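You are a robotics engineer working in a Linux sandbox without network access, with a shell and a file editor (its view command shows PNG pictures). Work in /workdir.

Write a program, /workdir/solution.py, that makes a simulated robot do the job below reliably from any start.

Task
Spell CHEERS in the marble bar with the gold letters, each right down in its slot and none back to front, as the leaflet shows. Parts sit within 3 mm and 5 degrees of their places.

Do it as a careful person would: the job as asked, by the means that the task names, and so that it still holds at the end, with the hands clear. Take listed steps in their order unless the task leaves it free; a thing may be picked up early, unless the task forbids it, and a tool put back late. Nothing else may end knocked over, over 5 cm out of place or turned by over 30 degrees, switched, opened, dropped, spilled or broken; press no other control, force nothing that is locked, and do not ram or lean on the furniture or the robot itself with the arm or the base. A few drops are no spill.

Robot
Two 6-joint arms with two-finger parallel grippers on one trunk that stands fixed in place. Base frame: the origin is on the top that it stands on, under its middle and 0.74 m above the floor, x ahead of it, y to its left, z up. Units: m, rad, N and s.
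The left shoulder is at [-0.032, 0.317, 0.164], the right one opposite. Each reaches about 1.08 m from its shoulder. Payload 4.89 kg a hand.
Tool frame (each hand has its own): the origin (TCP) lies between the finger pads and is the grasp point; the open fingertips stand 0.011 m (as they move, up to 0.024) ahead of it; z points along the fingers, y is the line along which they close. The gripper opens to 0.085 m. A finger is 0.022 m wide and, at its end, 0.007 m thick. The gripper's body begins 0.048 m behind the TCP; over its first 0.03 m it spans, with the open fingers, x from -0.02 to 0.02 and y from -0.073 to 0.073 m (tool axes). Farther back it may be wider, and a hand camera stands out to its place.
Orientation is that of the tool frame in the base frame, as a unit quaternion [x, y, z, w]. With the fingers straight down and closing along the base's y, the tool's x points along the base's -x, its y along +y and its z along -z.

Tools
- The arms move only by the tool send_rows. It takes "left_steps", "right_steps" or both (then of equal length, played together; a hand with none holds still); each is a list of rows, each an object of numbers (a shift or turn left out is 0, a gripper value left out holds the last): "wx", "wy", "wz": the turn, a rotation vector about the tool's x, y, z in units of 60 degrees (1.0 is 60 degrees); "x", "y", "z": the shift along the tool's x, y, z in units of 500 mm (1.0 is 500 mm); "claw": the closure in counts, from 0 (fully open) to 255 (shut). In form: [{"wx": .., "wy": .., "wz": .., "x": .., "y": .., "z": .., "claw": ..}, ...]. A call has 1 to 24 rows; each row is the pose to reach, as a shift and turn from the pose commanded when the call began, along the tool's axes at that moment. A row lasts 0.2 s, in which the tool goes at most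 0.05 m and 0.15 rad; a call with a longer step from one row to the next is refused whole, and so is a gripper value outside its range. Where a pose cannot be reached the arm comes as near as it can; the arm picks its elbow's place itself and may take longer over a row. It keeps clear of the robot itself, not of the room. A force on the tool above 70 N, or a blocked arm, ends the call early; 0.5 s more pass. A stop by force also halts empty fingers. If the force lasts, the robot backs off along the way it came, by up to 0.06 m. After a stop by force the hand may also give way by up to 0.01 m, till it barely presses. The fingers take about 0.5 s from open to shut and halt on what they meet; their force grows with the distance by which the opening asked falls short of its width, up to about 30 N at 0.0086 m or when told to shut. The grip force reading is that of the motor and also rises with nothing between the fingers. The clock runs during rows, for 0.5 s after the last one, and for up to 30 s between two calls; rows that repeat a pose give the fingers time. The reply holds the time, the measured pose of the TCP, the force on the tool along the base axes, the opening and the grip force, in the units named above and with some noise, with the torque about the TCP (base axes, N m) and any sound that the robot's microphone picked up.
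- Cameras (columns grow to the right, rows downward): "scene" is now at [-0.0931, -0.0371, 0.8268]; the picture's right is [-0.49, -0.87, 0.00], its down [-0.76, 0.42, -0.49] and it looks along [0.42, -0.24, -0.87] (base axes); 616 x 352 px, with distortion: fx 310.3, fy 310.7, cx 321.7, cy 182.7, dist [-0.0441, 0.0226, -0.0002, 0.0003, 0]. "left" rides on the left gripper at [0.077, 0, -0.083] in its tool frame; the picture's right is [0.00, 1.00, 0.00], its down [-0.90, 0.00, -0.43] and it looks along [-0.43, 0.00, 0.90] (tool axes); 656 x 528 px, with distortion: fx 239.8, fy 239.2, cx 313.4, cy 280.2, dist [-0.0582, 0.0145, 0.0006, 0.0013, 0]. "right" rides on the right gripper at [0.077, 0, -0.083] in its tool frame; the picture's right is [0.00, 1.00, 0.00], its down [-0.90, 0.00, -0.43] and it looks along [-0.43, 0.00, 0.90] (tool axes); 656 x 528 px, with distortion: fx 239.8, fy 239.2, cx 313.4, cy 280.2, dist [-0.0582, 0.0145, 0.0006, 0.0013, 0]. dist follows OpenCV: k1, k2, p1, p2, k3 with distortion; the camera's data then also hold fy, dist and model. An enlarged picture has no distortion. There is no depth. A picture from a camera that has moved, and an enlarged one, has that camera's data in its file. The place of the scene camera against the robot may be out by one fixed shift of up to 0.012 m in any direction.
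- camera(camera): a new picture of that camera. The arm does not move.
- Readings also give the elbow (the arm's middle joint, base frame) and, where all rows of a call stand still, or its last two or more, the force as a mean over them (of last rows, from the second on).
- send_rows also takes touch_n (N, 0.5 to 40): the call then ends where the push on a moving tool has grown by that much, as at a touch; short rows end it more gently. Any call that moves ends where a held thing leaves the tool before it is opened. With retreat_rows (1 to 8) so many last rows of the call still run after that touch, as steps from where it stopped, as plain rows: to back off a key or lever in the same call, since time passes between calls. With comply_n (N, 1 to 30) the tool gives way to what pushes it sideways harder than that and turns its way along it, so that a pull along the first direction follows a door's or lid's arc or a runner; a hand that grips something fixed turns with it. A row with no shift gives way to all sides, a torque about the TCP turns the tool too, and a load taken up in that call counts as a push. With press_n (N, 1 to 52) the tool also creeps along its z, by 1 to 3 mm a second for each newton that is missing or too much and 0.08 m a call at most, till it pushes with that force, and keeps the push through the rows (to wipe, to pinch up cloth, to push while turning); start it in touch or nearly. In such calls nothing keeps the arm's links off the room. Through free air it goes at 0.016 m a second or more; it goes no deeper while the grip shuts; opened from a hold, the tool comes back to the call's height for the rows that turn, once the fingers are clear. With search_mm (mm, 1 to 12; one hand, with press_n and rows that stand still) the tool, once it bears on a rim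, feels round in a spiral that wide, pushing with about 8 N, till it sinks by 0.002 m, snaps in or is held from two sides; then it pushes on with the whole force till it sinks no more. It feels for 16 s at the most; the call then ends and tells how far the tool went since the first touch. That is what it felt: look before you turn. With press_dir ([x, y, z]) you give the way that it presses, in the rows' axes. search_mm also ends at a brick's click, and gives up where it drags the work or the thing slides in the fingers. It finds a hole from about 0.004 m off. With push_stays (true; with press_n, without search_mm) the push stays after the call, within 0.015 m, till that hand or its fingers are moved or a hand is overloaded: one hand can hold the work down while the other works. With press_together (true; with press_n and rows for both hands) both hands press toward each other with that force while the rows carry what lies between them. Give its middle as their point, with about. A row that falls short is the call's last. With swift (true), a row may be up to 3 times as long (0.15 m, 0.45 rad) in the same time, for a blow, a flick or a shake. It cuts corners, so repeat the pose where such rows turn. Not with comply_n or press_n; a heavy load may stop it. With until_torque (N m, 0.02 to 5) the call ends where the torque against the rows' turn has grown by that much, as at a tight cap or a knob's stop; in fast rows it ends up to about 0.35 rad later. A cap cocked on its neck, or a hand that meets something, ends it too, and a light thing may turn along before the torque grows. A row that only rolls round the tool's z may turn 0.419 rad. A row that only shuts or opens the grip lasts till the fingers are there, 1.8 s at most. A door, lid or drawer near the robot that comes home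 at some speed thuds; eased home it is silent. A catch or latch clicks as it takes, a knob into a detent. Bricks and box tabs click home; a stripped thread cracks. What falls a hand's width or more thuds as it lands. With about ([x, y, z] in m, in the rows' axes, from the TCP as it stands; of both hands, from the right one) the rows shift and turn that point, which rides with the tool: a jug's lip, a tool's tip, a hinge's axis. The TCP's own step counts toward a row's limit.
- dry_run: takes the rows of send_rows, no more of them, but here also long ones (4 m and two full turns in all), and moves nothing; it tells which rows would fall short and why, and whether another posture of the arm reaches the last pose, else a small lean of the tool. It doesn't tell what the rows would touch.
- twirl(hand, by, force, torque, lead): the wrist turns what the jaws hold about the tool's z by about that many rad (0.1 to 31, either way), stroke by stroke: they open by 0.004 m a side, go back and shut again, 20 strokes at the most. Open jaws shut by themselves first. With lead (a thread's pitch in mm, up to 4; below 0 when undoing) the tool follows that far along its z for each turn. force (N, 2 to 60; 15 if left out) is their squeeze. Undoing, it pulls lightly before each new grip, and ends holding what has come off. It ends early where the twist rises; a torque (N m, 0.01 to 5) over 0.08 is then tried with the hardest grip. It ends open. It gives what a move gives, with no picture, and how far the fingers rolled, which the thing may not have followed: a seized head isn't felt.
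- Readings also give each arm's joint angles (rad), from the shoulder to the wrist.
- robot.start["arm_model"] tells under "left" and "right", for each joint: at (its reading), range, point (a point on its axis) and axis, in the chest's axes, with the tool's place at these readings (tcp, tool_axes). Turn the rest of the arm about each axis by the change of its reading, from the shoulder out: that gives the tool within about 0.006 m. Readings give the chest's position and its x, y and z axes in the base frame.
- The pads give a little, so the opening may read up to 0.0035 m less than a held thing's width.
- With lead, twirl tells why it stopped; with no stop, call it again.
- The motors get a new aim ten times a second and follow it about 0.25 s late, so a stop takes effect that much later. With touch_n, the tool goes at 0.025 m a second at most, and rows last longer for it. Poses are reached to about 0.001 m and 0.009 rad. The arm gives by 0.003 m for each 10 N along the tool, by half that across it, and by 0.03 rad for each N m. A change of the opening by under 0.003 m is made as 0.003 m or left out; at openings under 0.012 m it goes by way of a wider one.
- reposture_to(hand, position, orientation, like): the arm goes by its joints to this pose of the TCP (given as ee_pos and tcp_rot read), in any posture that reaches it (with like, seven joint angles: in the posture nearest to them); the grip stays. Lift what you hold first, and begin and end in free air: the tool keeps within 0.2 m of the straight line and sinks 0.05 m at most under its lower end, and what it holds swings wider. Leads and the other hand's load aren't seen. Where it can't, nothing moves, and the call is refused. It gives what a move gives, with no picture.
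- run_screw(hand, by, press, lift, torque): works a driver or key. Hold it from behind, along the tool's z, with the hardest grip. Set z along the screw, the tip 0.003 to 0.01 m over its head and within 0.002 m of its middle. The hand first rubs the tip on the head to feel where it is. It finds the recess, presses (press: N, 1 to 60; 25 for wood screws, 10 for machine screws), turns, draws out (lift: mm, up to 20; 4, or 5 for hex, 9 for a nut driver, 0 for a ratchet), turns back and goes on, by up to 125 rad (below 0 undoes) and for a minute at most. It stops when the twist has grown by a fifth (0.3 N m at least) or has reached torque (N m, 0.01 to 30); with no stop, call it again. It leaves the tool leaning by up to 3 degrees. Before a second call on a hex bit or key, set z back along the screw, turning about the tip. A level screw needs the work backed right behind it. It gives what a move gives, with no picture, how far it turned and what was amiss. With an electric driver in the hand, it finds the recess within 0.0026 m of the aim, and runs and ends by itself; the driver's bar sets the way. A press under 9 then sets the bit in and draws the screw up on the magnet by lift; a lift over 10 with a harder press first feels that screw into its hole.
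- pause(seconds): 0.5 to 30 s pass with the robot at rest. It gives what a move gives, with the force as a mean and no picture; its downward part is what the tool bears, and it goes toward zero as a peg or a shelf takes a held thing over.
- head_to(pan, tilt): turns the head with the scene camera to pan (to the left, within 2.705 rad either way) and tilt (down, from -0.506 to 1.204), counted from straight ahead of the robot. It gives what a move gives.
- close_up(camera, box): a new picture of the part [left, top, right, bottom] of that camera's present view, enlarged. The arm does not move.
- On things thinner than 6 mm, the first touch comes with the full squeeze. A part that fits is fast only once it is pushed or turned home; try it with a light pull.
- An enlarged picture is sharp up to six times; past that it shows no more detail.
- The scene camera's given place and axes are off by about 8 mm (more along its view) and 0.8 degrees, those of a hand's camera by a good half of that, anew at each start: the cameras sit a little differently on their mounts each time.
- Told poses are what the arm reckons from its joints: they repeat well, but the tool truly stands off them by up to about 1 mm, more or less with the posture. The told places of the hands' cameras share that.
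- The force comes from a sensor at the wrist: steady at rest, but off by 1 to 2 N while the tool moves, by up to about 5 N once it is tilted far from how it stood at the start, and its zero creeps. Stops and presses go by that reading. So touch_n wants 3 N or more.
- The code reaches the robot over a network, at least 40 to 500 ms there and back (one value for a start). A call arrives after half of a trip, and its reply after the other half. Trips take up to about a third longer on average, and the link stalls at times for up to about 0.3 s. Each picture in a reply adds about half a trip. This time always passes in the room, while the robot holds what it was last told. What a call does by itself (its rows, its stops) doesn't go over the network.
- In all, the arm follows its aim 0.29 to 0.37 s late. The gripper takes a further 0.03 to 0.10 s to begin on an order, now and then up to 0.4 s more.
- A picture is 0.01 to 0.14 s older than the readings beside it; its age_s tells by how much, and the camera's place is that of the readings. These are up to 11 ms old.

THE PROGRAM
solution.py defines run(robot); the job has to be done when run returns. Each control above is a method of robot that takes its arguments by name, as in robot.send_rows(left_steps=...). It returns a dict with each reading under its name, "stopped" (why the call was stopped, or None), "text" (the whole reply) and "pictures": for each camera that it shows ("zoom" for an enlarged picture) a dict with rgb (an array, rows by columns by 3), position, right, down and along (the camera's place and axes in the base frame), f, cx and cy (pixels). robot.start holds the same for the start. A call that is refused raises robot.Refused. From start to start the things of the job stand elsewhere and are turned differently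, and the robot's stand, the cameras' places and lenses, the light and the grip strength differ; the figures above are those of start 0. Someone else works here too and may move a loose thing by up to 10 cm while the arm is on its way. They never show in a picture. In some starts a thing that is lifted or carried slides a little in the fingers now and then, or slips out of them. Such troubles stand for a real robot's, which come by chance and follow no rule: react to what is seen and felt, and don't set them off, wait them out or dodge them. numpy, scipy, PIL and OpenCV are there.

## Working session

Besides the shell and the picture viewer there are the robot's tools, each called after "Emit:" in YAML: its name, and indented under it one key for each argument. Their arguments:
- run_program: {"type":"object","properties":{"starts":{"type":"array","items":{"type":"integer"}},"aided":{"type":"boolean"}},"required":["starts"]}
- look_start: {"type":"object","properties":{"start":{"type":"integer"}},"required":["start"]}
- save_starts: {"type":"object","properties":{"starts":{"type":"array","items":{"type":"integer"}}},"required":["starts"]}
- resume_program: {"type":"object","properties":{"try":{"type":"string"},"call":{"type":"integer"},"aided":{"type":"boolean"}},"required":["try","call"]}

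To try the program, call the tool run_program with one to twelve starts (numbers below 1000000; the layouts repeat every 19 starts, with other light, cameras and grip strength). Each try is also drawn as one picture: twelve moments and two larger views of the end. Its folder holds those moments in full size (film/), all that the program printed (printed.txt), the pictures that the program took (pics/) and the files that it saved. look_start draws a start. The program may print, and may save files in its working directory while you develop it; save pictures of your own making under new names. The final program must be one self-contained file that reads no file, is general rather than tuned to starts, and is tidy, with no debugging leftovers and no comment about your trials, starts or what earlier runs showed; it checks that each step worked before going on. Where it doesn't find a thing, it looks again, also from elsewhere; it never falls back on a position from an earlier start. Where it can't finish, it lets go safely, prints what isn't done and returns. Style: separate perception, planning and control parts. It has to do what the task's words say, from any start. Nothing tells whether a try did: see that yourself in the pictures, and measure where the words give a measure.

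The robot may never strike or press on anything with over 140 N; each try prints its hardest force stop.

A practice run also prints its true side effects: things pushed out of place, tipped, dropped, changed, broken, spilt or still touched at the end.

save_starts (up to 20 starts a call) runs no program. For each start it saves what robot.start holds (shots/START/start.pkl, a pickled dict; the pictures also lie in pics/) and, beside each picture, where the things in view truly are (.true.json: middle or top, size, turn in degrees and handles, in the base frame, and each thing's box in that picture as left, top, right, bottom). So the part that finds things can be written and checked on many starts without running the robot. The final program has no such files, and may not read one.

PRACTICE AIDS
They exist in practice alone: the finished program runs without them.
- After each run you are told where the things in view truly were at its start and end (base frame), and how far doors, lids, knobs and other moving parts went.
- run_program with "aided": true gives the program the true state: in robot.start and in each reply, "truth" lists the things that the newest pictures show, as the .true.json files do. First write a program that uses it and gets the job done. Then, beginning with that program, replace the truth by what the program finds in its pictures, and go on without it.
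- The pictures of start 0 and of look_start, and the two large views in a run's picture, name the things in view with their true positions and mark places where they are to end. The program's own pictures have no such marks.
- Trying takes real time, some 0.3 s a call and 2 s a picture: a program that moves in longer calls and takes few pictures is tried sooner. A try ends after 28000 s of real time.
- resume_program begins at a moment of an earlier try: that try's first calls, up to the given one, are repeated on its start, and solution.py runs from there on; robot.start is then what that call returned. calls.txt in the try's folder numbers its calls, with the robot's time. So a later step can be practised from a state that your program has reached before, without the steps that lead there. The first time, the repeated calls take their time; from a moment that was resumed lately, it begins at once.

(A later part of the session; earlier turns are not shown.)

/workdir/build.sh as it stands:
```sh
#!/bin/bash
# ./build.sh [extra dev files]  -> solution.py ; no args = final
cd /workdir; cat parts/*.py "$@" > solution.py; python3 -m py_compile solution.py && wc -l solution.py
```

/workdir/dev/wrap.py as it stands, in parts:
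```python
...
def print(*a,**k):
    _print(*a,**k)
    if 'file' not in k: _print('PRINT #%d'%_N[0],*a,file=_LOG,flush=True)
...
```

View /workdir/m1.png

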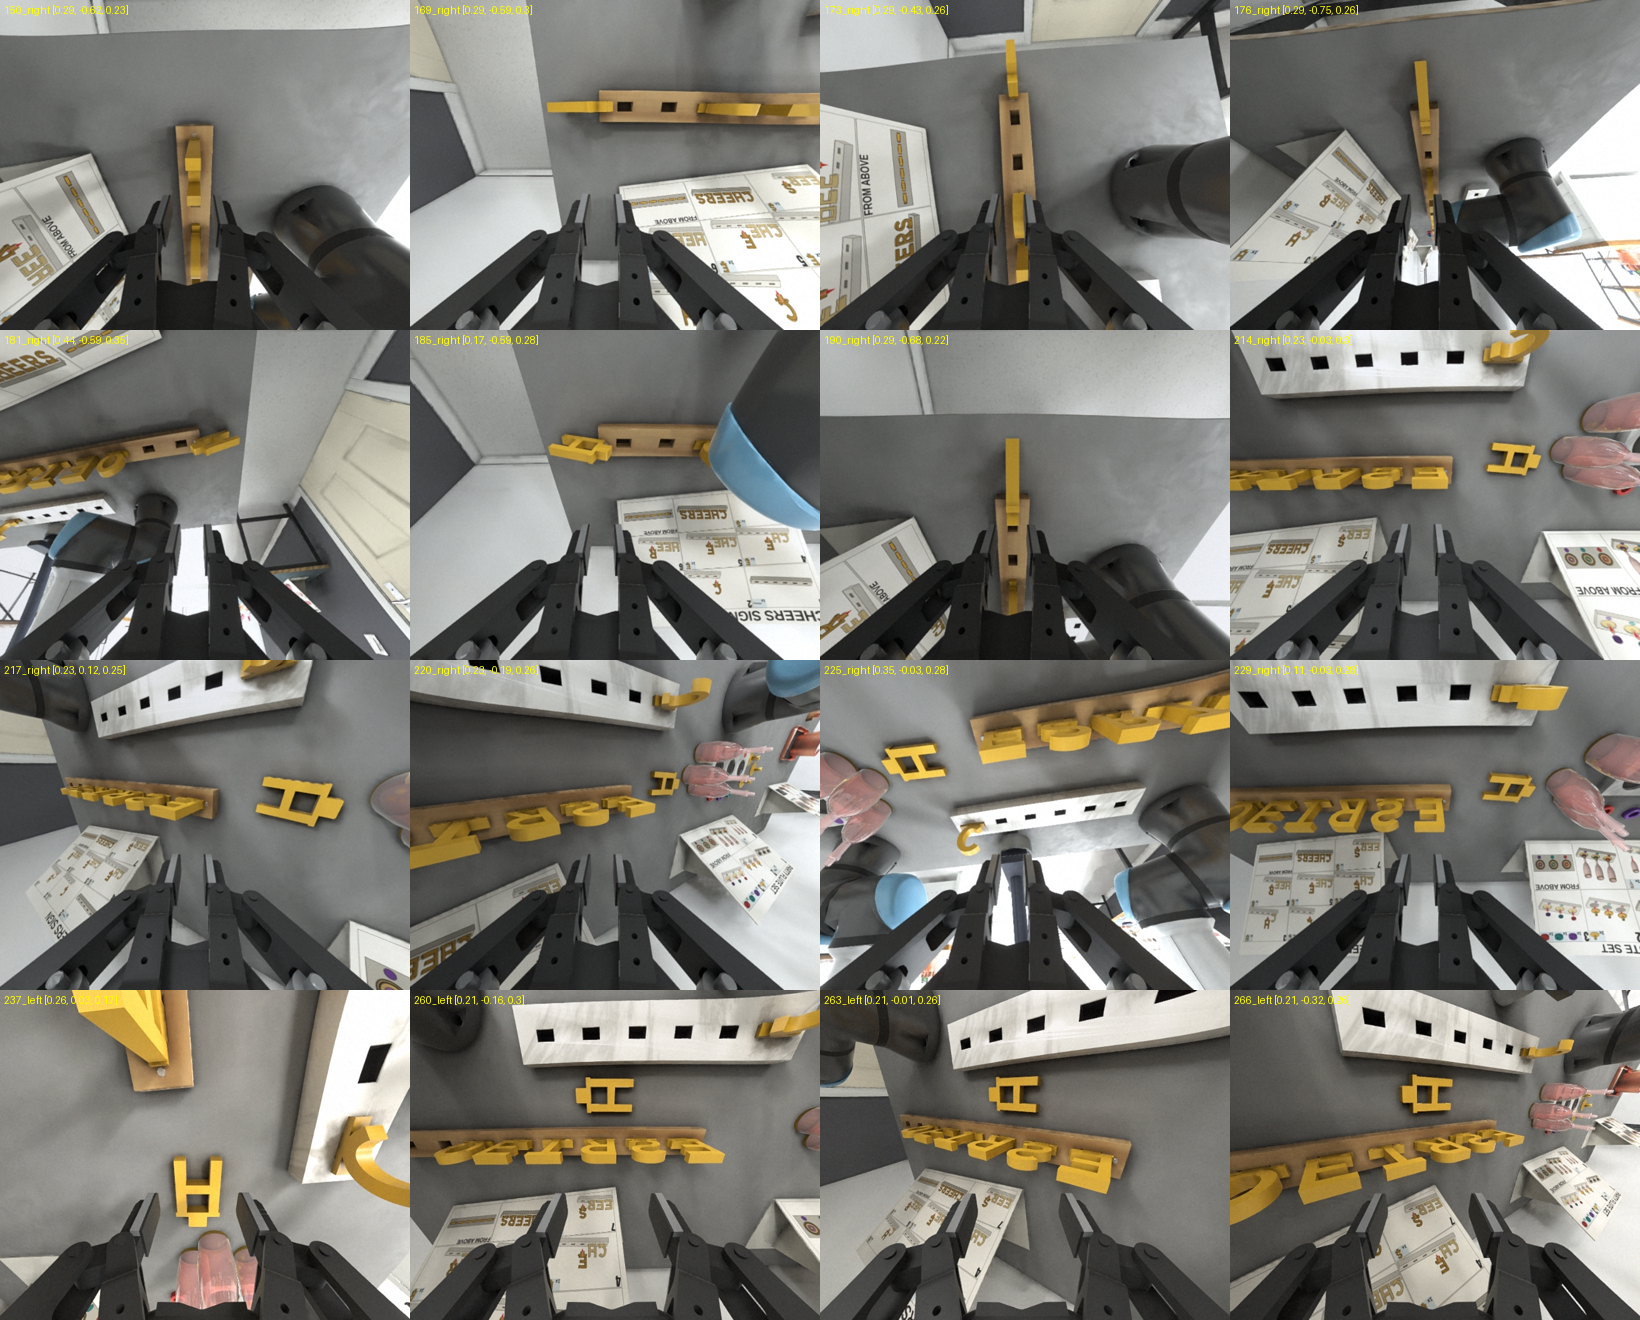

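```bash
cd /workdir && cp solution.py dev/final_v6.py && cat > solution.py <<'EOF'
def run(robot):
    st=robot.start
    print(st['clock'],st.get('stopped'),'R',st['right_ee_pos'],st['right_tcp_rot'],st['right_gripper_width'],st['right_elbow'],'L',st['left_ee_pos'])
EOF
```

```text
(no output)
```

Emit:
resume_program:
  try: "039_start1015"
  call: 169

```text
start 1015: the program ran to its end; ended at 324 s after 0 calls; force stops 0; side effects: none; picture: runs/040_start1015/film.png
truly, at the start (base frame, m): marble bar middle [0.176, -0.261, 0.014], turned -91.0 degrees; c-shaped letter middle [0.29, -0.48, 0.054], turned -90.0 degrees; h-shaped letter middle [0.29, -0.556, 0.055], turned -90.0 degrees; e-shaped letter middle [0.29, -0.024, 0.055], turned -90.0 degrees; e-shaped letter middle [0.29, -0.328, 0.055], turned 90.0 degrees; r-shaped letter middle [0.29, -0.176, 0.055], turned -90.0 degrees; s-shaped letter middle [0.29, -0.1, 0.054], turned 90.0 degrees; sign leaflet middle [0.525, -0.338, 0.133], turned -82.0 degrees; t-shaped letter middle [0.29, -0.252, 0.055], turned -90.0 degrees; flute bowl middle [0.24, 0.202, 0.076], turned -90.0 degrees; o-shaped letter middle [0.29, -0.404, 0.054], turned -90.0 degrees; flute bowl middle [0.285, 0.274, 0.076], turned -90.0 degrees
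truly, at the end (base frame, m): marble bar middle [0.125, -0.085, 0.014], turned -89.0 degrees; c-shaped letter middle [0.123, 0.08, 0.058], turned -89.0 degrees; h-shaped letter middle [0.242, 0.149, 0.031], turned -11.0 degrees; e-shaped letter middle [0.29, -0.024, 0.055], turned -90.0 degrees; e-shaped letter middle [0.29, -0.328, 0.055], turned 90.0 degrees; r-shaped letter middle [0.29, -0.176, 0.055], turned -90.0 degrees; s-shaped letter middle [0.29, -0.1, 0.054], turned 90.0 degrees; t-shaped letter middle [0.29, -0.252, 0.055], turned -90.0 degrees; flute bowl middle [0.251, 0.237, 0.076], turned -61.0 degrees; flute bowl middle [0.195, 0.276, 0.076], turned -90.0 degrees; flute bowl middle [0.285, 0.274, 0.076], turned -90.0 degrees; flute leaflet middle [0.539, 0.47, 0.133], turned -90.0 degrees; o-shaped letter middle [0.29, -0.404, 0.054], turned -90.0 degrees; sign leaflet middle [0.525, -0.338, 0.133], turned -82.0 degrees
323.5 stopped in row 15 (right hand): the held thing left the tool; the commanded pose is now the measured one R [0.2297, -0.0352, 0.1888] [0.626, 0.625, 0.329, -0.332] 0.0 [-0.107, -0.458, 0.553] L [0.462, 0.2854, 0.405]
```

```bash
cd /workdir && ./build.sh && md5sum solution.py && sed -n 330,598p parts/30_planning.py
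```

```text
1944 solution.py
f9ab2c13e70b61b05ac6bb487b0d3e45  solution.py
    normal = heading(place) + np.pi / 2
    sides = sorted(itertools.product(np.arange(-1.0, 1.1, 0.25), (0.65, 0.85, 1.05), (0, np.pi)),
                   key=lambda side: side[2] - np.cos(side[0]) * np.sin(min(side[1], 0.85)))
    for (swing, lean, back), roll, distance in itertools.product(sides, (0, 0.7, -0.7), distances):
        azimuth = normal + swing + back
        yield viewpoint(target, distance, azimuth + roll, lean, azimuth)


def watching_poses(scene, chain, joints, slot, hold, opening):
    """Viewpoints on a slot for the other hand, which leave this arm room to put its letter in and to draw back."""
    rooms = []
    for tool in (slot @ inverse(hold) @ shift(z=-back) for back in (0, APPROACH)):
        angles = chain.solve(tool, joints)
        if angles is not None:
            rooms.append(scene.room(scene.partner(chain), Posture(chain, angles, tool, THICKNESS)))
    for goal in face_viewpoints(slot @ pose(rot_z(np.pi)), (0.42, 0.48, 0.36)):
        if all(room.allows([goal], opening, 0.012) for room in rooms):
            yield goal


def viewpoints_round(target):
    """Sets of viewpoints that look down on a point from different sides."""
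    for azimuth, lean in ((0, 0), (-np.pi / 2, 0.55), (np.pi / 2, 0.55), (np.pi, 0.4), (0, 0.4)):
        yield [viewpoint(target, distance, yaw, lean, azimuth + swing)
               for swing in (0, 0.5, -0.5) for distance in (0.3, 0.38) for yaw in (0, 1.5, -1.5, 3)]


def face_grips(shape, leans=(0, 0.2, -0.2, 0.4, -0.4, 0.6, -0.6, 0.85, -0.85)):
    """Grips that pinch a letter's faces from its top, and leave its foot free."""
    pad = box_points((-0.011, 0, 0.034), (0.011, 0, 0.071), 0.002)
    x = max(np.linspace(-0.012, 0.012, 5),
            key=lambda x: (shape.distance(pad + (x, 0, 0)) < 0).mean() * (1 - abs(x) / 0.03))
    return [Grip(pose(rot_y(lean) @ rot_z(yaw) @ DOWN, (x, 0, 0.056)), THICKNESS, 0.036)
            for lean in leans for yaw in (np.pi, 0)]


def foot_grips(place):
    """Grips that pinch the faces of a letter's foot from above, and leave its top free."""
    down = np.arctan2(place[2, 0], place[2, 2])
    for back, lean in itertools.product((0.008, 0.02, 0.034), down + np.array([0, 0.3, -0.3, 0.6, -0.6, 0.9, -0.9])):
        if np.cos(lean) < 0.6:
            middle = (back * np.sin(lean), 0, 0.001) if abs(np.sin(lean)) > 0.7 else (0, 0, -min(back, 0.014))
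            for yaw in (np.pi, 0):
                yield Grip(pose(rot_y(lean) @ rot_z(yaw) @ DOWN, middle), THICKNESS, 0.026)


def crosswise_grips(place, lean, x, z, width):
    """The two grips that pinch a lying letter from side to side, with the fingertips low beside a point of it."""
    side = -np.sign(place[2, 1]) or 1.0
    ahead = np.array([0, side * np.cos(lean), np.sin(lean)])
    depth = THICKNESS / 2 - 0.002 - 0.011 * abs(ahead[2])
    for closing in np.outer((1, -1), (1, 0, 0)):
        tool = pose(np.column_stack([np.cross(closing, ahead), closing, ahead]), (x, side * depth, z))
        yield Grip(tool @ shift(z=-fingertip(width)), width, width + 0.009)


def edge_grips(place):
    """Grips that pinch a lying letter across its tab or, less firmly, its foot, and leave the glyph free."""
    for lean in (0, 0.3, -0.3, 0.55):
        along = -0.003 - 0.011 / np.cos(lean) - max(0, -np.tan(lean)) * (THICKNESS - 0.005)
        yield from crosswise_grips(place, lean, 0, along, 2 * TAB_HALF)
    for lean in (0, 0.3, -0.3, 0.55, -0.5):
        yield from crosswise_grips(place, lean, 0, FOOT_HEIGHT / 2 + 0.004 * np.tan(lean), 2 * FOOT_HALF)


def glyph_grips(letter):
    """Grips that pinch a lying letter across its glyph, where it meets the middles of both pads."""
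    x, _, z = letter.shape.edge_points.T
    for lean, level in itertools.product((0, 0.3, -0.3), (0.042, 0.058, 0.025, 0.069)):
        met, beside = (x[np.abs(z - level) < half] for half in (0.006, 0.014))
        if np.ptp(beside) < np.ptp(met) + 0.003:
            middle = (met.min() + met.max()) / 2
            yield from crosswise_grips(letter.pose, lean, middle, level + 0.004 * np.tan(lean), np.ptp(met))


def can_pinch(room, place, grip, margin=0.0015):
    """Whether the hand can come at this grip on a thing at a place, and lift it."""
    tool = place @ grip.pose
    path = [tool @ shift(z=-back) for back in (0, APPROACH / 2, APPROACH, 0)] + [shift(z=0.05) @ tool]
    return room.allows(path, grip.opening, margin)


def can_put_in(room, slot, grip, play):
    """Whether a letter that is held by this grip can go into a slot, even if it turns a little in the fingers."""
    return all(can_pinch(room, slot, grip._replace(pose=grip.pose @ pose(rot_y(angle)))) for angle in {0, play, -play})


def ways_to_take(scene, letter, slot):
    """An arm's chain, a grip to pick the letter up with, and whether that grip also serves to put it in its slot.

    The right arm stands by the rack, so it had best do the putting in, and the left one the helping.
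    """
    rooms = [scene.room(chain, without=letter) for chain in scene.chains]
    for room, play, grip in itertools.product(rooms[::-1], (0.25, 0), face_grips(letter.shape)):
        if can_pinch(room, letter.pose, grip) and can_put_in(room, slot, grip, play):
            yield room.chain, grip, True
    for room, grip in itertools.product(rooms, [*foot_grips(letter.pose), *edge_grips(letter.pose)]):
        if can_pinch(room, letter.pose, grip):
            if next(meetings(scene, room.chain, letter, inverse(grip.pose), slot), None) is not None:
                yield room.chain, grip, False


def ways_to_lay(scene, letter):
    """An arm's chain, a grip on an awkwardly lying letter, and poses to lay it in so that its tab can be pinched."""
    rooms = [scene.room(chain, without=letter) for chain in scene.chains]
    lane = at_height(bar_goal(scene), THICKNESS / 2) @ shift(y=LANE / 2)
    flat = pose(rot_x(np.copysign(np.pi / 2, letter.pose[2, 1]))) @ shift(z=-0.03)
    places = [lane @ pose(rot_z(way * np.pi / 2), (x, y, 0)) @ flat
              for y in (0.003, 0.012) for x in (0.08, 0, 0.14, -0.06) for way in (1, -1)]
    places = [place for place in places if np.any(np.greater(gap(place, letter.pose), (0.03, 0.2)))
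              and can_pinch(rooms[0], place, next(edge_grips(place)))]
    for room, grip in itertools.product(rooms, [*glyph_grips(letter), *edge_grips(letter.pose)]):
        if can_pinch(room, letter.pose, grip):
            reached = [place for place in places if can_pinch(room, place, grip)]
            if reached:
                yield room.chain, grip, reached


def resting_poses(scene, tool, hold, shape):
    """Poses of a hand that bring its letter down on the table between the bar and the rack, the upright ones first."""
    tilt = np.cross(tool[:3, 2], -UP)
    lane = at_height(scene.row, 0) @ shift(y=-LANE / 2 + 0.008)
    spots = sorted(apply(lane, np.outer(np.linspace(-0.5, 0.1, 7), (scene.row_length, 0, 0))),
                   key=lambda spot: np.linalg.norm(spot - tool[:3, 3]))
    for share, swing, spot in itertools.product((1, 0.5, 0), (0, np.pi / 2, -np.pi / 2), spots):
        rotation = rot_z(swing) @ turn(share * tilt) @ tool[:3, :3]
        skin = apply(pose(rotation) @ hold, shape.skin)
        yield pose(rotation, spot - (*skin.mean(axis=0)[:2], skin[:, 2].min()))


def pushing_places(letter, direction):
    """Poses just clear of the letter from which the shut fingers push it this way, the most central first."""
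    points = hand_points(0)[hand_points(0)[:, 2] > -0.03]
    margins = np.where(points[:, 2] > fingertip(0) - 0.007, 0.003, 0.0005)
    middle = apply(letter.pose, letter.shape.core.mean(axis=0))
    frame = pose(rot_z(np.arctan2(direction[1], direction[0])), middle * (1, 1, 0))
    leans = sorted(itertools.product((0, 0.35, -0.35, 0.7, -0.7), (0, 0.35, -0.35, 0.7, -0.7, 1), [0]),
                   key=np.linalg.norm)
    steps = np.outer(np.arange(-0.08, 0.06, 0.003), direction)
    for aside, lean, level, yaw in itertools.product(sorted(np.linspace(-0.04, 0.04, 11), key=abs), leans,
                                                     (0, BAR_SIZE[2]), (0, np.pi / 2)):
        tool = frame @ pose(turn(lean) @ rot_z(yaw) @ DOWN, (0, aside, level + 0.006 + 0.006 * np.linalg.norm(lean)))
        tool = tool @ shift(z=-fingertip(0))
        swept = apply(inverse(letter.pose), apply(tool, points) + steps[:, None])
        distances = letter.shape.distance(swept.reshape(-1, 3)).reshape(len(steps), -1)
        clear = np.all(distances > margins, axis=1)
        for k in np.flatnonzero(clear[:-1] & ~clear[1:])[::-1]:
            if distances[k:k + 6].min() < -0.003:
                yield from (shift(*steps[k]) @ tool @ pose(rot_z(roll)) for roll in (0, np.pi))


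def shoves(scene, letter):
    """Ways to push a letter into the open, the best first: an arm's chain, and the hand's first and last pose."""
    rooms = [scene.room(chain, without=letter) for chain in scene.chains]
    skin = apply(letter.pose, letter.shape.skin)
    lane = apply(bar_goal(scene), (0, LANE / 2, 0))
    grips = [*face_grips(letter.shape), *foot_grips(letter.pose), *edge_grips(letter.pose), *glyph_grips(letter)]

    def space(step):
        return min(block_distance(rooms[0].blocks, skin + step), base_distance(scene.chains, skin + step), 0.02)

    def cost(step):
        middle = letter.middle + step
        astray = max(np.linalg.norm(middle - lane), 0.12)
        cramped = max(0.15 - base_distance(scene.chains, middle[None]), 0)
        return 0.1 * np.linalg.norm(step) + 0.15 * astray + 0.8 * cramped - space(step)

    def outside(step):
        """How far the letter gets beyond the part of the table that the rack and the robot stand on."""
        (along, across, _), base = apply(inverse(scene.row), [letter.middle + step, scene.chains[0].base])
        return max(abs(along) - scene.row_length / 2 - 0.06, base[1] - across, 0)

    def possible(step):
        return (outside(step) <= outside(0)
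                and min(space(share * step) for share in np.linspace(0, 1, 8)) > min(space(0), 0) - 0.001)

    def pinchable(step):
        places = [shift(*step + error * unit(step)) @ letter.pose for error in (0.008, -0.008)]
        return any(all(room.fits_hand(place @ grip.pose, grip.opening) and can_pinch(room, place, grip)
                       for place in places) for room in rooms for grip in grips)

    @functools.cache
    def starts(angle):
        return [(room, start) for start in pushing_places(letter, rot_z(angle)[:, 0]) for room in rooms
                if room.fits_hand(start, 0) and room.allows([start, start @ shift(z=-APPROACH)], 0, 0.002)]

    pushes = [(angle, length * rot_z(angle)[:, 0])
              for angle in heading(scene.row) + np.arange(16) * np.pi / 8 for length in (0.03, 0.06, 0.09, 0.12, 0.16)]
    pushes = sorted((push for push in pushes if possible(push[1])), key=lambda push: cost(push[1]))
    for angle, step in itertools.chain((push for push in pushes if starts(push[0]) and pinchable(push[1])), pushes):
        for room, start in starts(angle)[:40]:
            end = shift(*step + 0.006 * unit(step)) @ start
            if room.allows(steps_between(start, end, 0.01, 1), 0, 0.002):
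                yield room.chain, start, end


def taking_grips(scene, taker, letter, slot):
    """The grips with which an arm can put the letter in its slot, those with some play first."""
    room = scene.room(taker, without=letter)
    grips = [grip for grip in face_grips(letter.shape) if can_put_in(room, slot, grip, 0)]
    return sorted(grips, key=lambda grip: not can_put_in(room, slot, grip, 0.25))


def meetings(scene, giver, letter, hold, slot):
    """Poses of the letter at which one hand can hold it out to the other."""
    taker = scene.partner(giver)
    giving_room = scene.room(giver, without=letter)
    for grip in taking_grips(scene, taker, letter, slot):
        # The hands come in like the arms of a V.
        down, across = unit(grip.pose[:3, 2] + hold[2, :3]), unit(grip.pose[:3, 2] - hold[2, :3])
        for swing, rise, along in itertools.product((0, 0.5, -0.5), (0.19, 0.24), (-0.12, 0.0, -0.22)):
            towards = rot_z(swing) @ unit(giver.base - taker.base)
            rotation = (np.column_stack([towards, np.cross(-UP, towards), -UP])
                        @ np.array([across, np.cross(down, across), down]))
            middle = (giver.base + taker.base) / 2 + along * unit(scene.chains[0].base - scene.chains[1].base)
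            middle += rise * UP - (apply(inverse(scene.row), middle)[1] + 0.06) * scene.row[:3, 1]
            place = pose(rotation, middle) @ shift(z=-0.03)
            tool = place @ inverse(hold)
            if giving_room.allows([tool, tool @ shift(z=-APPROACH)], 0.06, 0.015):
                posture = Posture(giver, giver.solve(tool), tool, 0.04)
                if can_pinch(scene.room(taker, posture, letter), place, grip, 0.004):
                    yield place


def bar_goal(scene):
    """Where the bar lies well: along the rack, with room beside it and its last slot clear of the right arm."""
    goal = at_height(scene.row @ shift(y=-LANE), BAR_SIZE[2])
    along, across, _ = apply(inverse(goal), scene.chains[-1].base)
    return goal @ shift(x=along - np.sqrt(max(0.18 ** 2 - across ** 2, 0)) - SLOT_PLACES[-1])


def bar_lies_well(scene):
    slots = [slot_pose(scene.bar, index)[:3, 3] for index in scene.free]
    along, across, _ = apply(inverse(bar_goal(scene)), slots).T
    return np.abs(across).max() < 0.025 and abs(along[-1] - SLOT_PLACES[scene.free[-1]]) < 0.01


def dragged(bar, index, targets):
    """The bar's poses as one of its slots is drawn through these points and the rest trails."""
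    trail = 0.3 * np.sign(-SLOT_PLACES[index])
    poses = [bar]
    for step in steps_along(pose(None, slot_pose(bar, index)[:3, 3]), [pose(None, t) for t in targets], 0.01, 1):
        held = slot_pose(poses[-1], index)
        aside = apply(inverse(held), step[:3, 3])[1]
        poses.append(pose(rot_z(heading(held) - aside / trail), step[:3, 3]) @ shift(x=-SLOT_PLACES[index]))
    return poses


def bar_drags(scene):
    """Ways to slide the bar towards its goal, the best first: a slot, a loose grip on its wall, the bar's poses."""
    goal = bar_goal(scene)
    outline = box_points((*-BAR_SIZE[:2] / 2, -0.01), (*BAR_SIZE[:2] / 2, -0.01), 0.02)
    wall = (BAR_SIZE[1] - SLOT_SIZE[1]) / 2

    def miss(bar):
        return sum(gap(slot_pose(bar, index), slot_pose(goal, index))[0] for index in (0, -1))

    drags = []
    for index, straight in itertools.product(scene.free, (0, 0.3, 0.6, 0.9)):
        start, end = slot_pose(scene.bar, index)[:3, 3], slot_pose(goal, index)[:3, 3]
        poses = dragged(scene.bar, index, [start + straight * goal[:3, 0] * (goal[:3, 0] @ (end - start)), end])
        points = np.vstack([apply(place, outline) for place in poses[1:]])
        room = min(block_distance([scene.rack_block()], points), base_distance(scene.chains, points) + 0.015, 0.003)
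        if miss(poses[-1]) < miss(scene.bar) - 0.005:
            drags.append((miss(poses[-1]) - 10 * room - 0.3 * abs(SLOT_PLACES[index]), index, poses))
    for _, index, poses in sorted(drags, key=lambda drag: drag[0]):
        for side, yaw in itertools.product((-1, 1), (np.pi, 0)):
            middle = (SLOT_PLACES[index], side * (BAR_SIZE[1] - wall) / 2, fingertip(wall) - 0.0075)
            yield index, Grip(pose(rot_z(yaw) @ DOWN, middle), wall, wall + 0.005), poses
```

```bash
cd /workdir; cat parts/00_head.py parts/10_shapes.py; python3 -m pyflakes solution.py 2>&1 | head; grep -n -i -E "open\(|pickle|truth|debug|trial|\.json|sleep" solution.py
```

```text
"""Spell CHEERS in the marble bar with the gold letters.

The file has five parts: geometry, the shapes of the things, perception,
planning and control.  Lengths are in metres, angles in radians, and a pose
is a 4 x 4 matrix in the base frame unless its name says otherwise.
"""
import collections
import contextlib
import functools
import itertools

import cv2
import numpy as np
from scipy import ndimage
from scipy.optimize import least_squares
from scipy.spatial.distance import cdist
from scipy.spatial.transform import Rotation

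WORD = "CHEERS"


class Trouble(Exception):
    """A step did not work; the text says why."""


@contextlib.contextmanager
def reported():
    """Say what went wrong in a block, and go on after it: whatever it was, the hands must still be got clear."""
    try:
        yield
    except Exception as trouble:
        print(f"Trouble: {trouble}.")


# ======================================================================
# Geometry
# ======================================================================

UP = np.array([0.0, 0.0, 1.0])


def pose(rotation=None, position=(0, 0, 0)):
    matrix = np.eye(4)
    if rotation is not None:
        matrix[:3, :3] = rotation
    matrix[:3, 3] = position
    return matrix


def turn(vector):
    return cv2.Rodrigues(np.asarray(vector, float))[0]


def rot_x(angle):
    return turn([angle, 0, 0])


def rot_y(angle):
    return turn([0, angle, 0])


def rot_z(angle):
    return turn([0, 0, angle])


def shift(x=0.0, y=0.0, z=0.0):
    return pose(None, (x, y, z))


def nudge(six):
    """The pose made of a shift (three numbers) and a rotation vector (three more)."""
    return pose(turn(six[3:6]), six[:3])


def inverse(matrix):
    return pose(matrix[:3, :3].T, -matrix[:3, :3].T @ matrix[:3, 3])


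def apply(matrix, points):
    return np.asarray(points, float) @ matrix[:3, :3].T + matrix[:3, 3]


def unit(vector):
    return np.asarray(vector, float) / np.linalg.norm(vector)


def heading(matrix):
    return np.arctan2(matrix[1, 0], matrix[0, 0])


def wrap(angle):
    return (angle + np.pi) % (2 * np.pi) - np.pi


def rotation_between(first, second):
    return Rotation.from_matrix(first[:3, :3].T @ second[:3, :3]).as_rotvec()


def gap(first, second):
    """Distance and angle between two poses."""
    return (np.linalg.norm(first[:3, 3] - second[:3, 3]),
            np.linalg.norm(rotation_between(first, second)))


def at_height(matrix, height):
    return shift(z=height - matrix[2, 3]) @ matrix


def box_points(low, high, spacing):
    sides = [np.linspace(a, b, int(np.ceil((b - a) / spacing)) + 1) for a, b in zip(low, high)]
    return np.stack(np.meshgrid(*sides, indexing="ij"), axis=-1).reshape(-1, 3)


def steps_between(start, end, length, angle):
    """Evenly spaced poses after start, up to end."""
    vector = rotation_between(start, end)
    travel = end[:3, 3] - start[:3, 3]
    count = int(np.ceil(max(np.linalg.norm(travel) / length, np.linalg.norm(vector) / angle, 1e-6)))
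    return [pose(start[:3, :3] @ turn(vector * k / count), start[:3, 3] + travel * k / count)
            for k in range(1, count + 1)]


def steps_along(start, waypoints, length, angle):
    steps = []
    for waypoint in waypoints:
        steps += steps_between(steps[-1] if steps else start, waypoint, length, angle)
    return steps


# ======================================================================
# Shapes of the things
# ======================================================================
# A letter's frame has its origin under the middle of the foot, x in the
# reading direction and z up.  The bar's frame has its origin in the middle
# of its top, x in the reading direction and z up.

THICKNESS = 0.014
STROKE = 0.012
LETTER_HEIGHT = 0.079
FOOT_HALF, FOOT_HEIGHT = 0.028, 0.007
TAB_HALF, TAB_LENGTH, TAB_CHAMFER = 0.012, 0.018, 0.002

BAR_SIZE = np.array([0.41, 0.07, 0.028])
SLOT_SIZE = np.array([0.025, 0.015])
SLOT_PITCH, SLOT_BEVEL = 0.066, 0.001
SLOT_PLACES = (np.arange(len(WORD)) - (len(WORD) - 1) / 2) * SLOT_PITCH

RACK_HEIGHT, RACK_WIDTH = 0.024, 0.05


def arc(x, z, half_width, half_height, start, end):
    angles = np.radians(np.linspace(start, end, 40))
    return list(zip(x + half_width * np.cos(angles), z + half_height * np.sin(angles)))


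STEM = [(-0.02, 0.005), (-0.02, 0.079)]
GLYPHS = {  # The middle lines of the strokes.  O and T are the set's spare letters.
    "C": [arc(0.002, 0.042, 0.022, 0.031, 45, 315)],
    "H": [STEM, [(0.02, 0.005), (0.02, 0.079)], [(-0.02, 0.042), (0.02, 0.042)]],
    "E": [STEM, [(-0.02, 0.011), (0.024, 0.011)], [(-0.02, 0.042), (0.016, 0.042)],
          [(-0.02, 0.073), (0.024, 0.073)]],
    "R": [STEM, [(-0.02, 0.073)] + arc(0.002, 0.056, 0.017, 0.017, 90, -90) + [(-0.02, 0.039)],
          [(0.0, 0.039), (0.0195, 0.005)]],
    "S": [arc(0, 0.0575, 0.019, 0.0155, 20, 270) + arc(0, 0.0265, 0.02, 0.0155, 90, -160)[1:]],
    "O": [arc(0, 0.042, 0.02, 0.031, 0, 370)],
    "T": [[(0, 0.005), (0, 0.079)], [(-0.025, 0.073), (0.025, 0.073)]],
}


class Shape:
    """A letter's body: its glyph, foot and tab, drawn out to the thickness."""

    GRID = 0.0001
    CORNER = np.array([-0.06, -0.05])

    def __init__(self, name):
        self.name = name
        drawing = self._draw(GLYPHS[name])
        contours = cv2.findContours(drawing, cv2.RETR_LIST, cv2.CHAIN_APPROX_NONE)[0]
        self.rings = [cv2.approxPolyDP(contour, 1.5, True)[:, 0] * self.GRID + self.CORNER
                      for contour in contours if len(contour) > 50]
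        self.field = self.GRID * (cv2.distanceTransform(1 - drawing, cv2.DIST_L2, 5)
                                  - cv2.distanceTransform(drawing, cv2.DIST_L2, 5))
        self.symmetric = (drawing[:, 1:] != drawing[:, :0:-1]).sum() < 0.02 * drawing.sum()
        # The outline's corners on the front and on the back, and which corner follows which.
        self.corners = np.array([np.insert(np.vstack(self.rings), 1, y, axis=1)
                                 for y in (-THICKNESS / 2, THICKNESS / 2)])
        self.ring_ends = np.cumsum([len(ring) for ring in self.rings])
        self.following = np.concatenate([np.roll(np.arange(end - len(ring), end), -1)
                                         for ring, end in zip(self.rings, self.ring_ends)])
        self.edge_points, self.edge_directions = self._edges()
        self.skin = self.edge_points[::5]
        core = box_points((-FOOT_HALF, 0, -TAB_LENGTH), (FOOT_HALF, 0, LETTER_HEIGHT), 0.005)
        self.core = core[self.distance(core) < -0.001]

    def _draw(self, strokes):
        drawing = np.zeros((1600, 1200), np.uint8)
        side = [(TAB_HALF - TAB_CHAMFER, -TAB_LENGTH), (TAB_HALF, TAB_CHAMFER - TAB_LENGTH),
                (TAB_HALF, 0), (FOOT_HALF, 0), (FOOT_HALF, FOOT_HEIGHT)]
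        patches = [np.array(side + [(-x, z) for x, z in side[::-1]])]
        for line in map(np.array, strokes):
            along = np.diff(line, axis=0)
            along /= np.linalg.norm(along, axis=1)[:, None]
            along = np.vstack([along[:1], along]) + np.vstack([along, along[-1:]])
            across = along[:, ::-1] * [1, -1] / np.linalg.norm(along, axis=1)[:, None] * STROKE / 2
            patches += [np.vstack([(line + across)[k:k + 2], (line - across)[k:k + 2][::-1]])
                        for k in range(len(line) - 1)]
        for patch in patches:
            cv2.fillPoly(drawing, [np.rint((patch - self.CORNER) / self.GRID).astype(np.int32)], 1)
        return drawing

    def _edges(self):
        """Points along every edge of the body, and the edge's direction at each."""
        points, directions = [], []
        for ring in self.rings:
            for start, end in zip(ring, np.roll(ring, -1, axis=0)):
                count = max(1, round(np.linalg.norm(end - start) / 0.002))
                (dx, dz) = unit(end - start)
                for x, z in start + np.outer((np.arange(count) + 0.5) / count, end - start):
                    points += [(x, y, z) for y in (-THICKNESS / 2, THICKNESS / 2)]
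                    directions += [(dx, 0, dz)] * 2
                points += [(start[0], y, start[1]) for y in np.linspace(-0.3, 0.3, 4) * THICKNESS]
                directions += [(0, 1, 0)] * 4
        return np.array(points), np.array(directions, float)

    def distance(self, points):
        """How far points, given in the letter's frame, are outside its body."""
        cell = (points[:, ::2] - self.CORNER) / self.GRID
        inside = np.clip(cell, 0, np.array(self.field.shape[::-1]) - 1).astype(int)
        flat = self.field[inside[:, 1], inside[:, 0]] + np.abs(cell - inside).max(axis=1) * self.GRID
        return np.maximum(flat, np.abs(points[:, 1]) - THICKNESS / 2)


SHAPES = {name: Shape(name) for name in GLYPHS}


class Letter:
    """One of the gold letters, and where it was last seen."""

    def __init__(self, shape, place):
        self.shape = shape
        self.pose = place
        self.handled = False  # Whether a hand has gone for it, so that it may have moved.

    @property
    def middle(self):
        return apply(self.pose, (0, 0, 0.035))


def floor_under(place):
    """The height below which a letter at rest is hidden: an upright one may have its tab in a socket."""
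    return place[2, 3] if place[2, 2] > 0.9 else -1.0


def slot_pose(bar, index):
    return bar @ shift(x=SLOT_PLACES[index])


def free_slots(spelt):
    return [index for index in range(len(WORD)) if index not in spelt]
python3.13: No module named pyflakes
```

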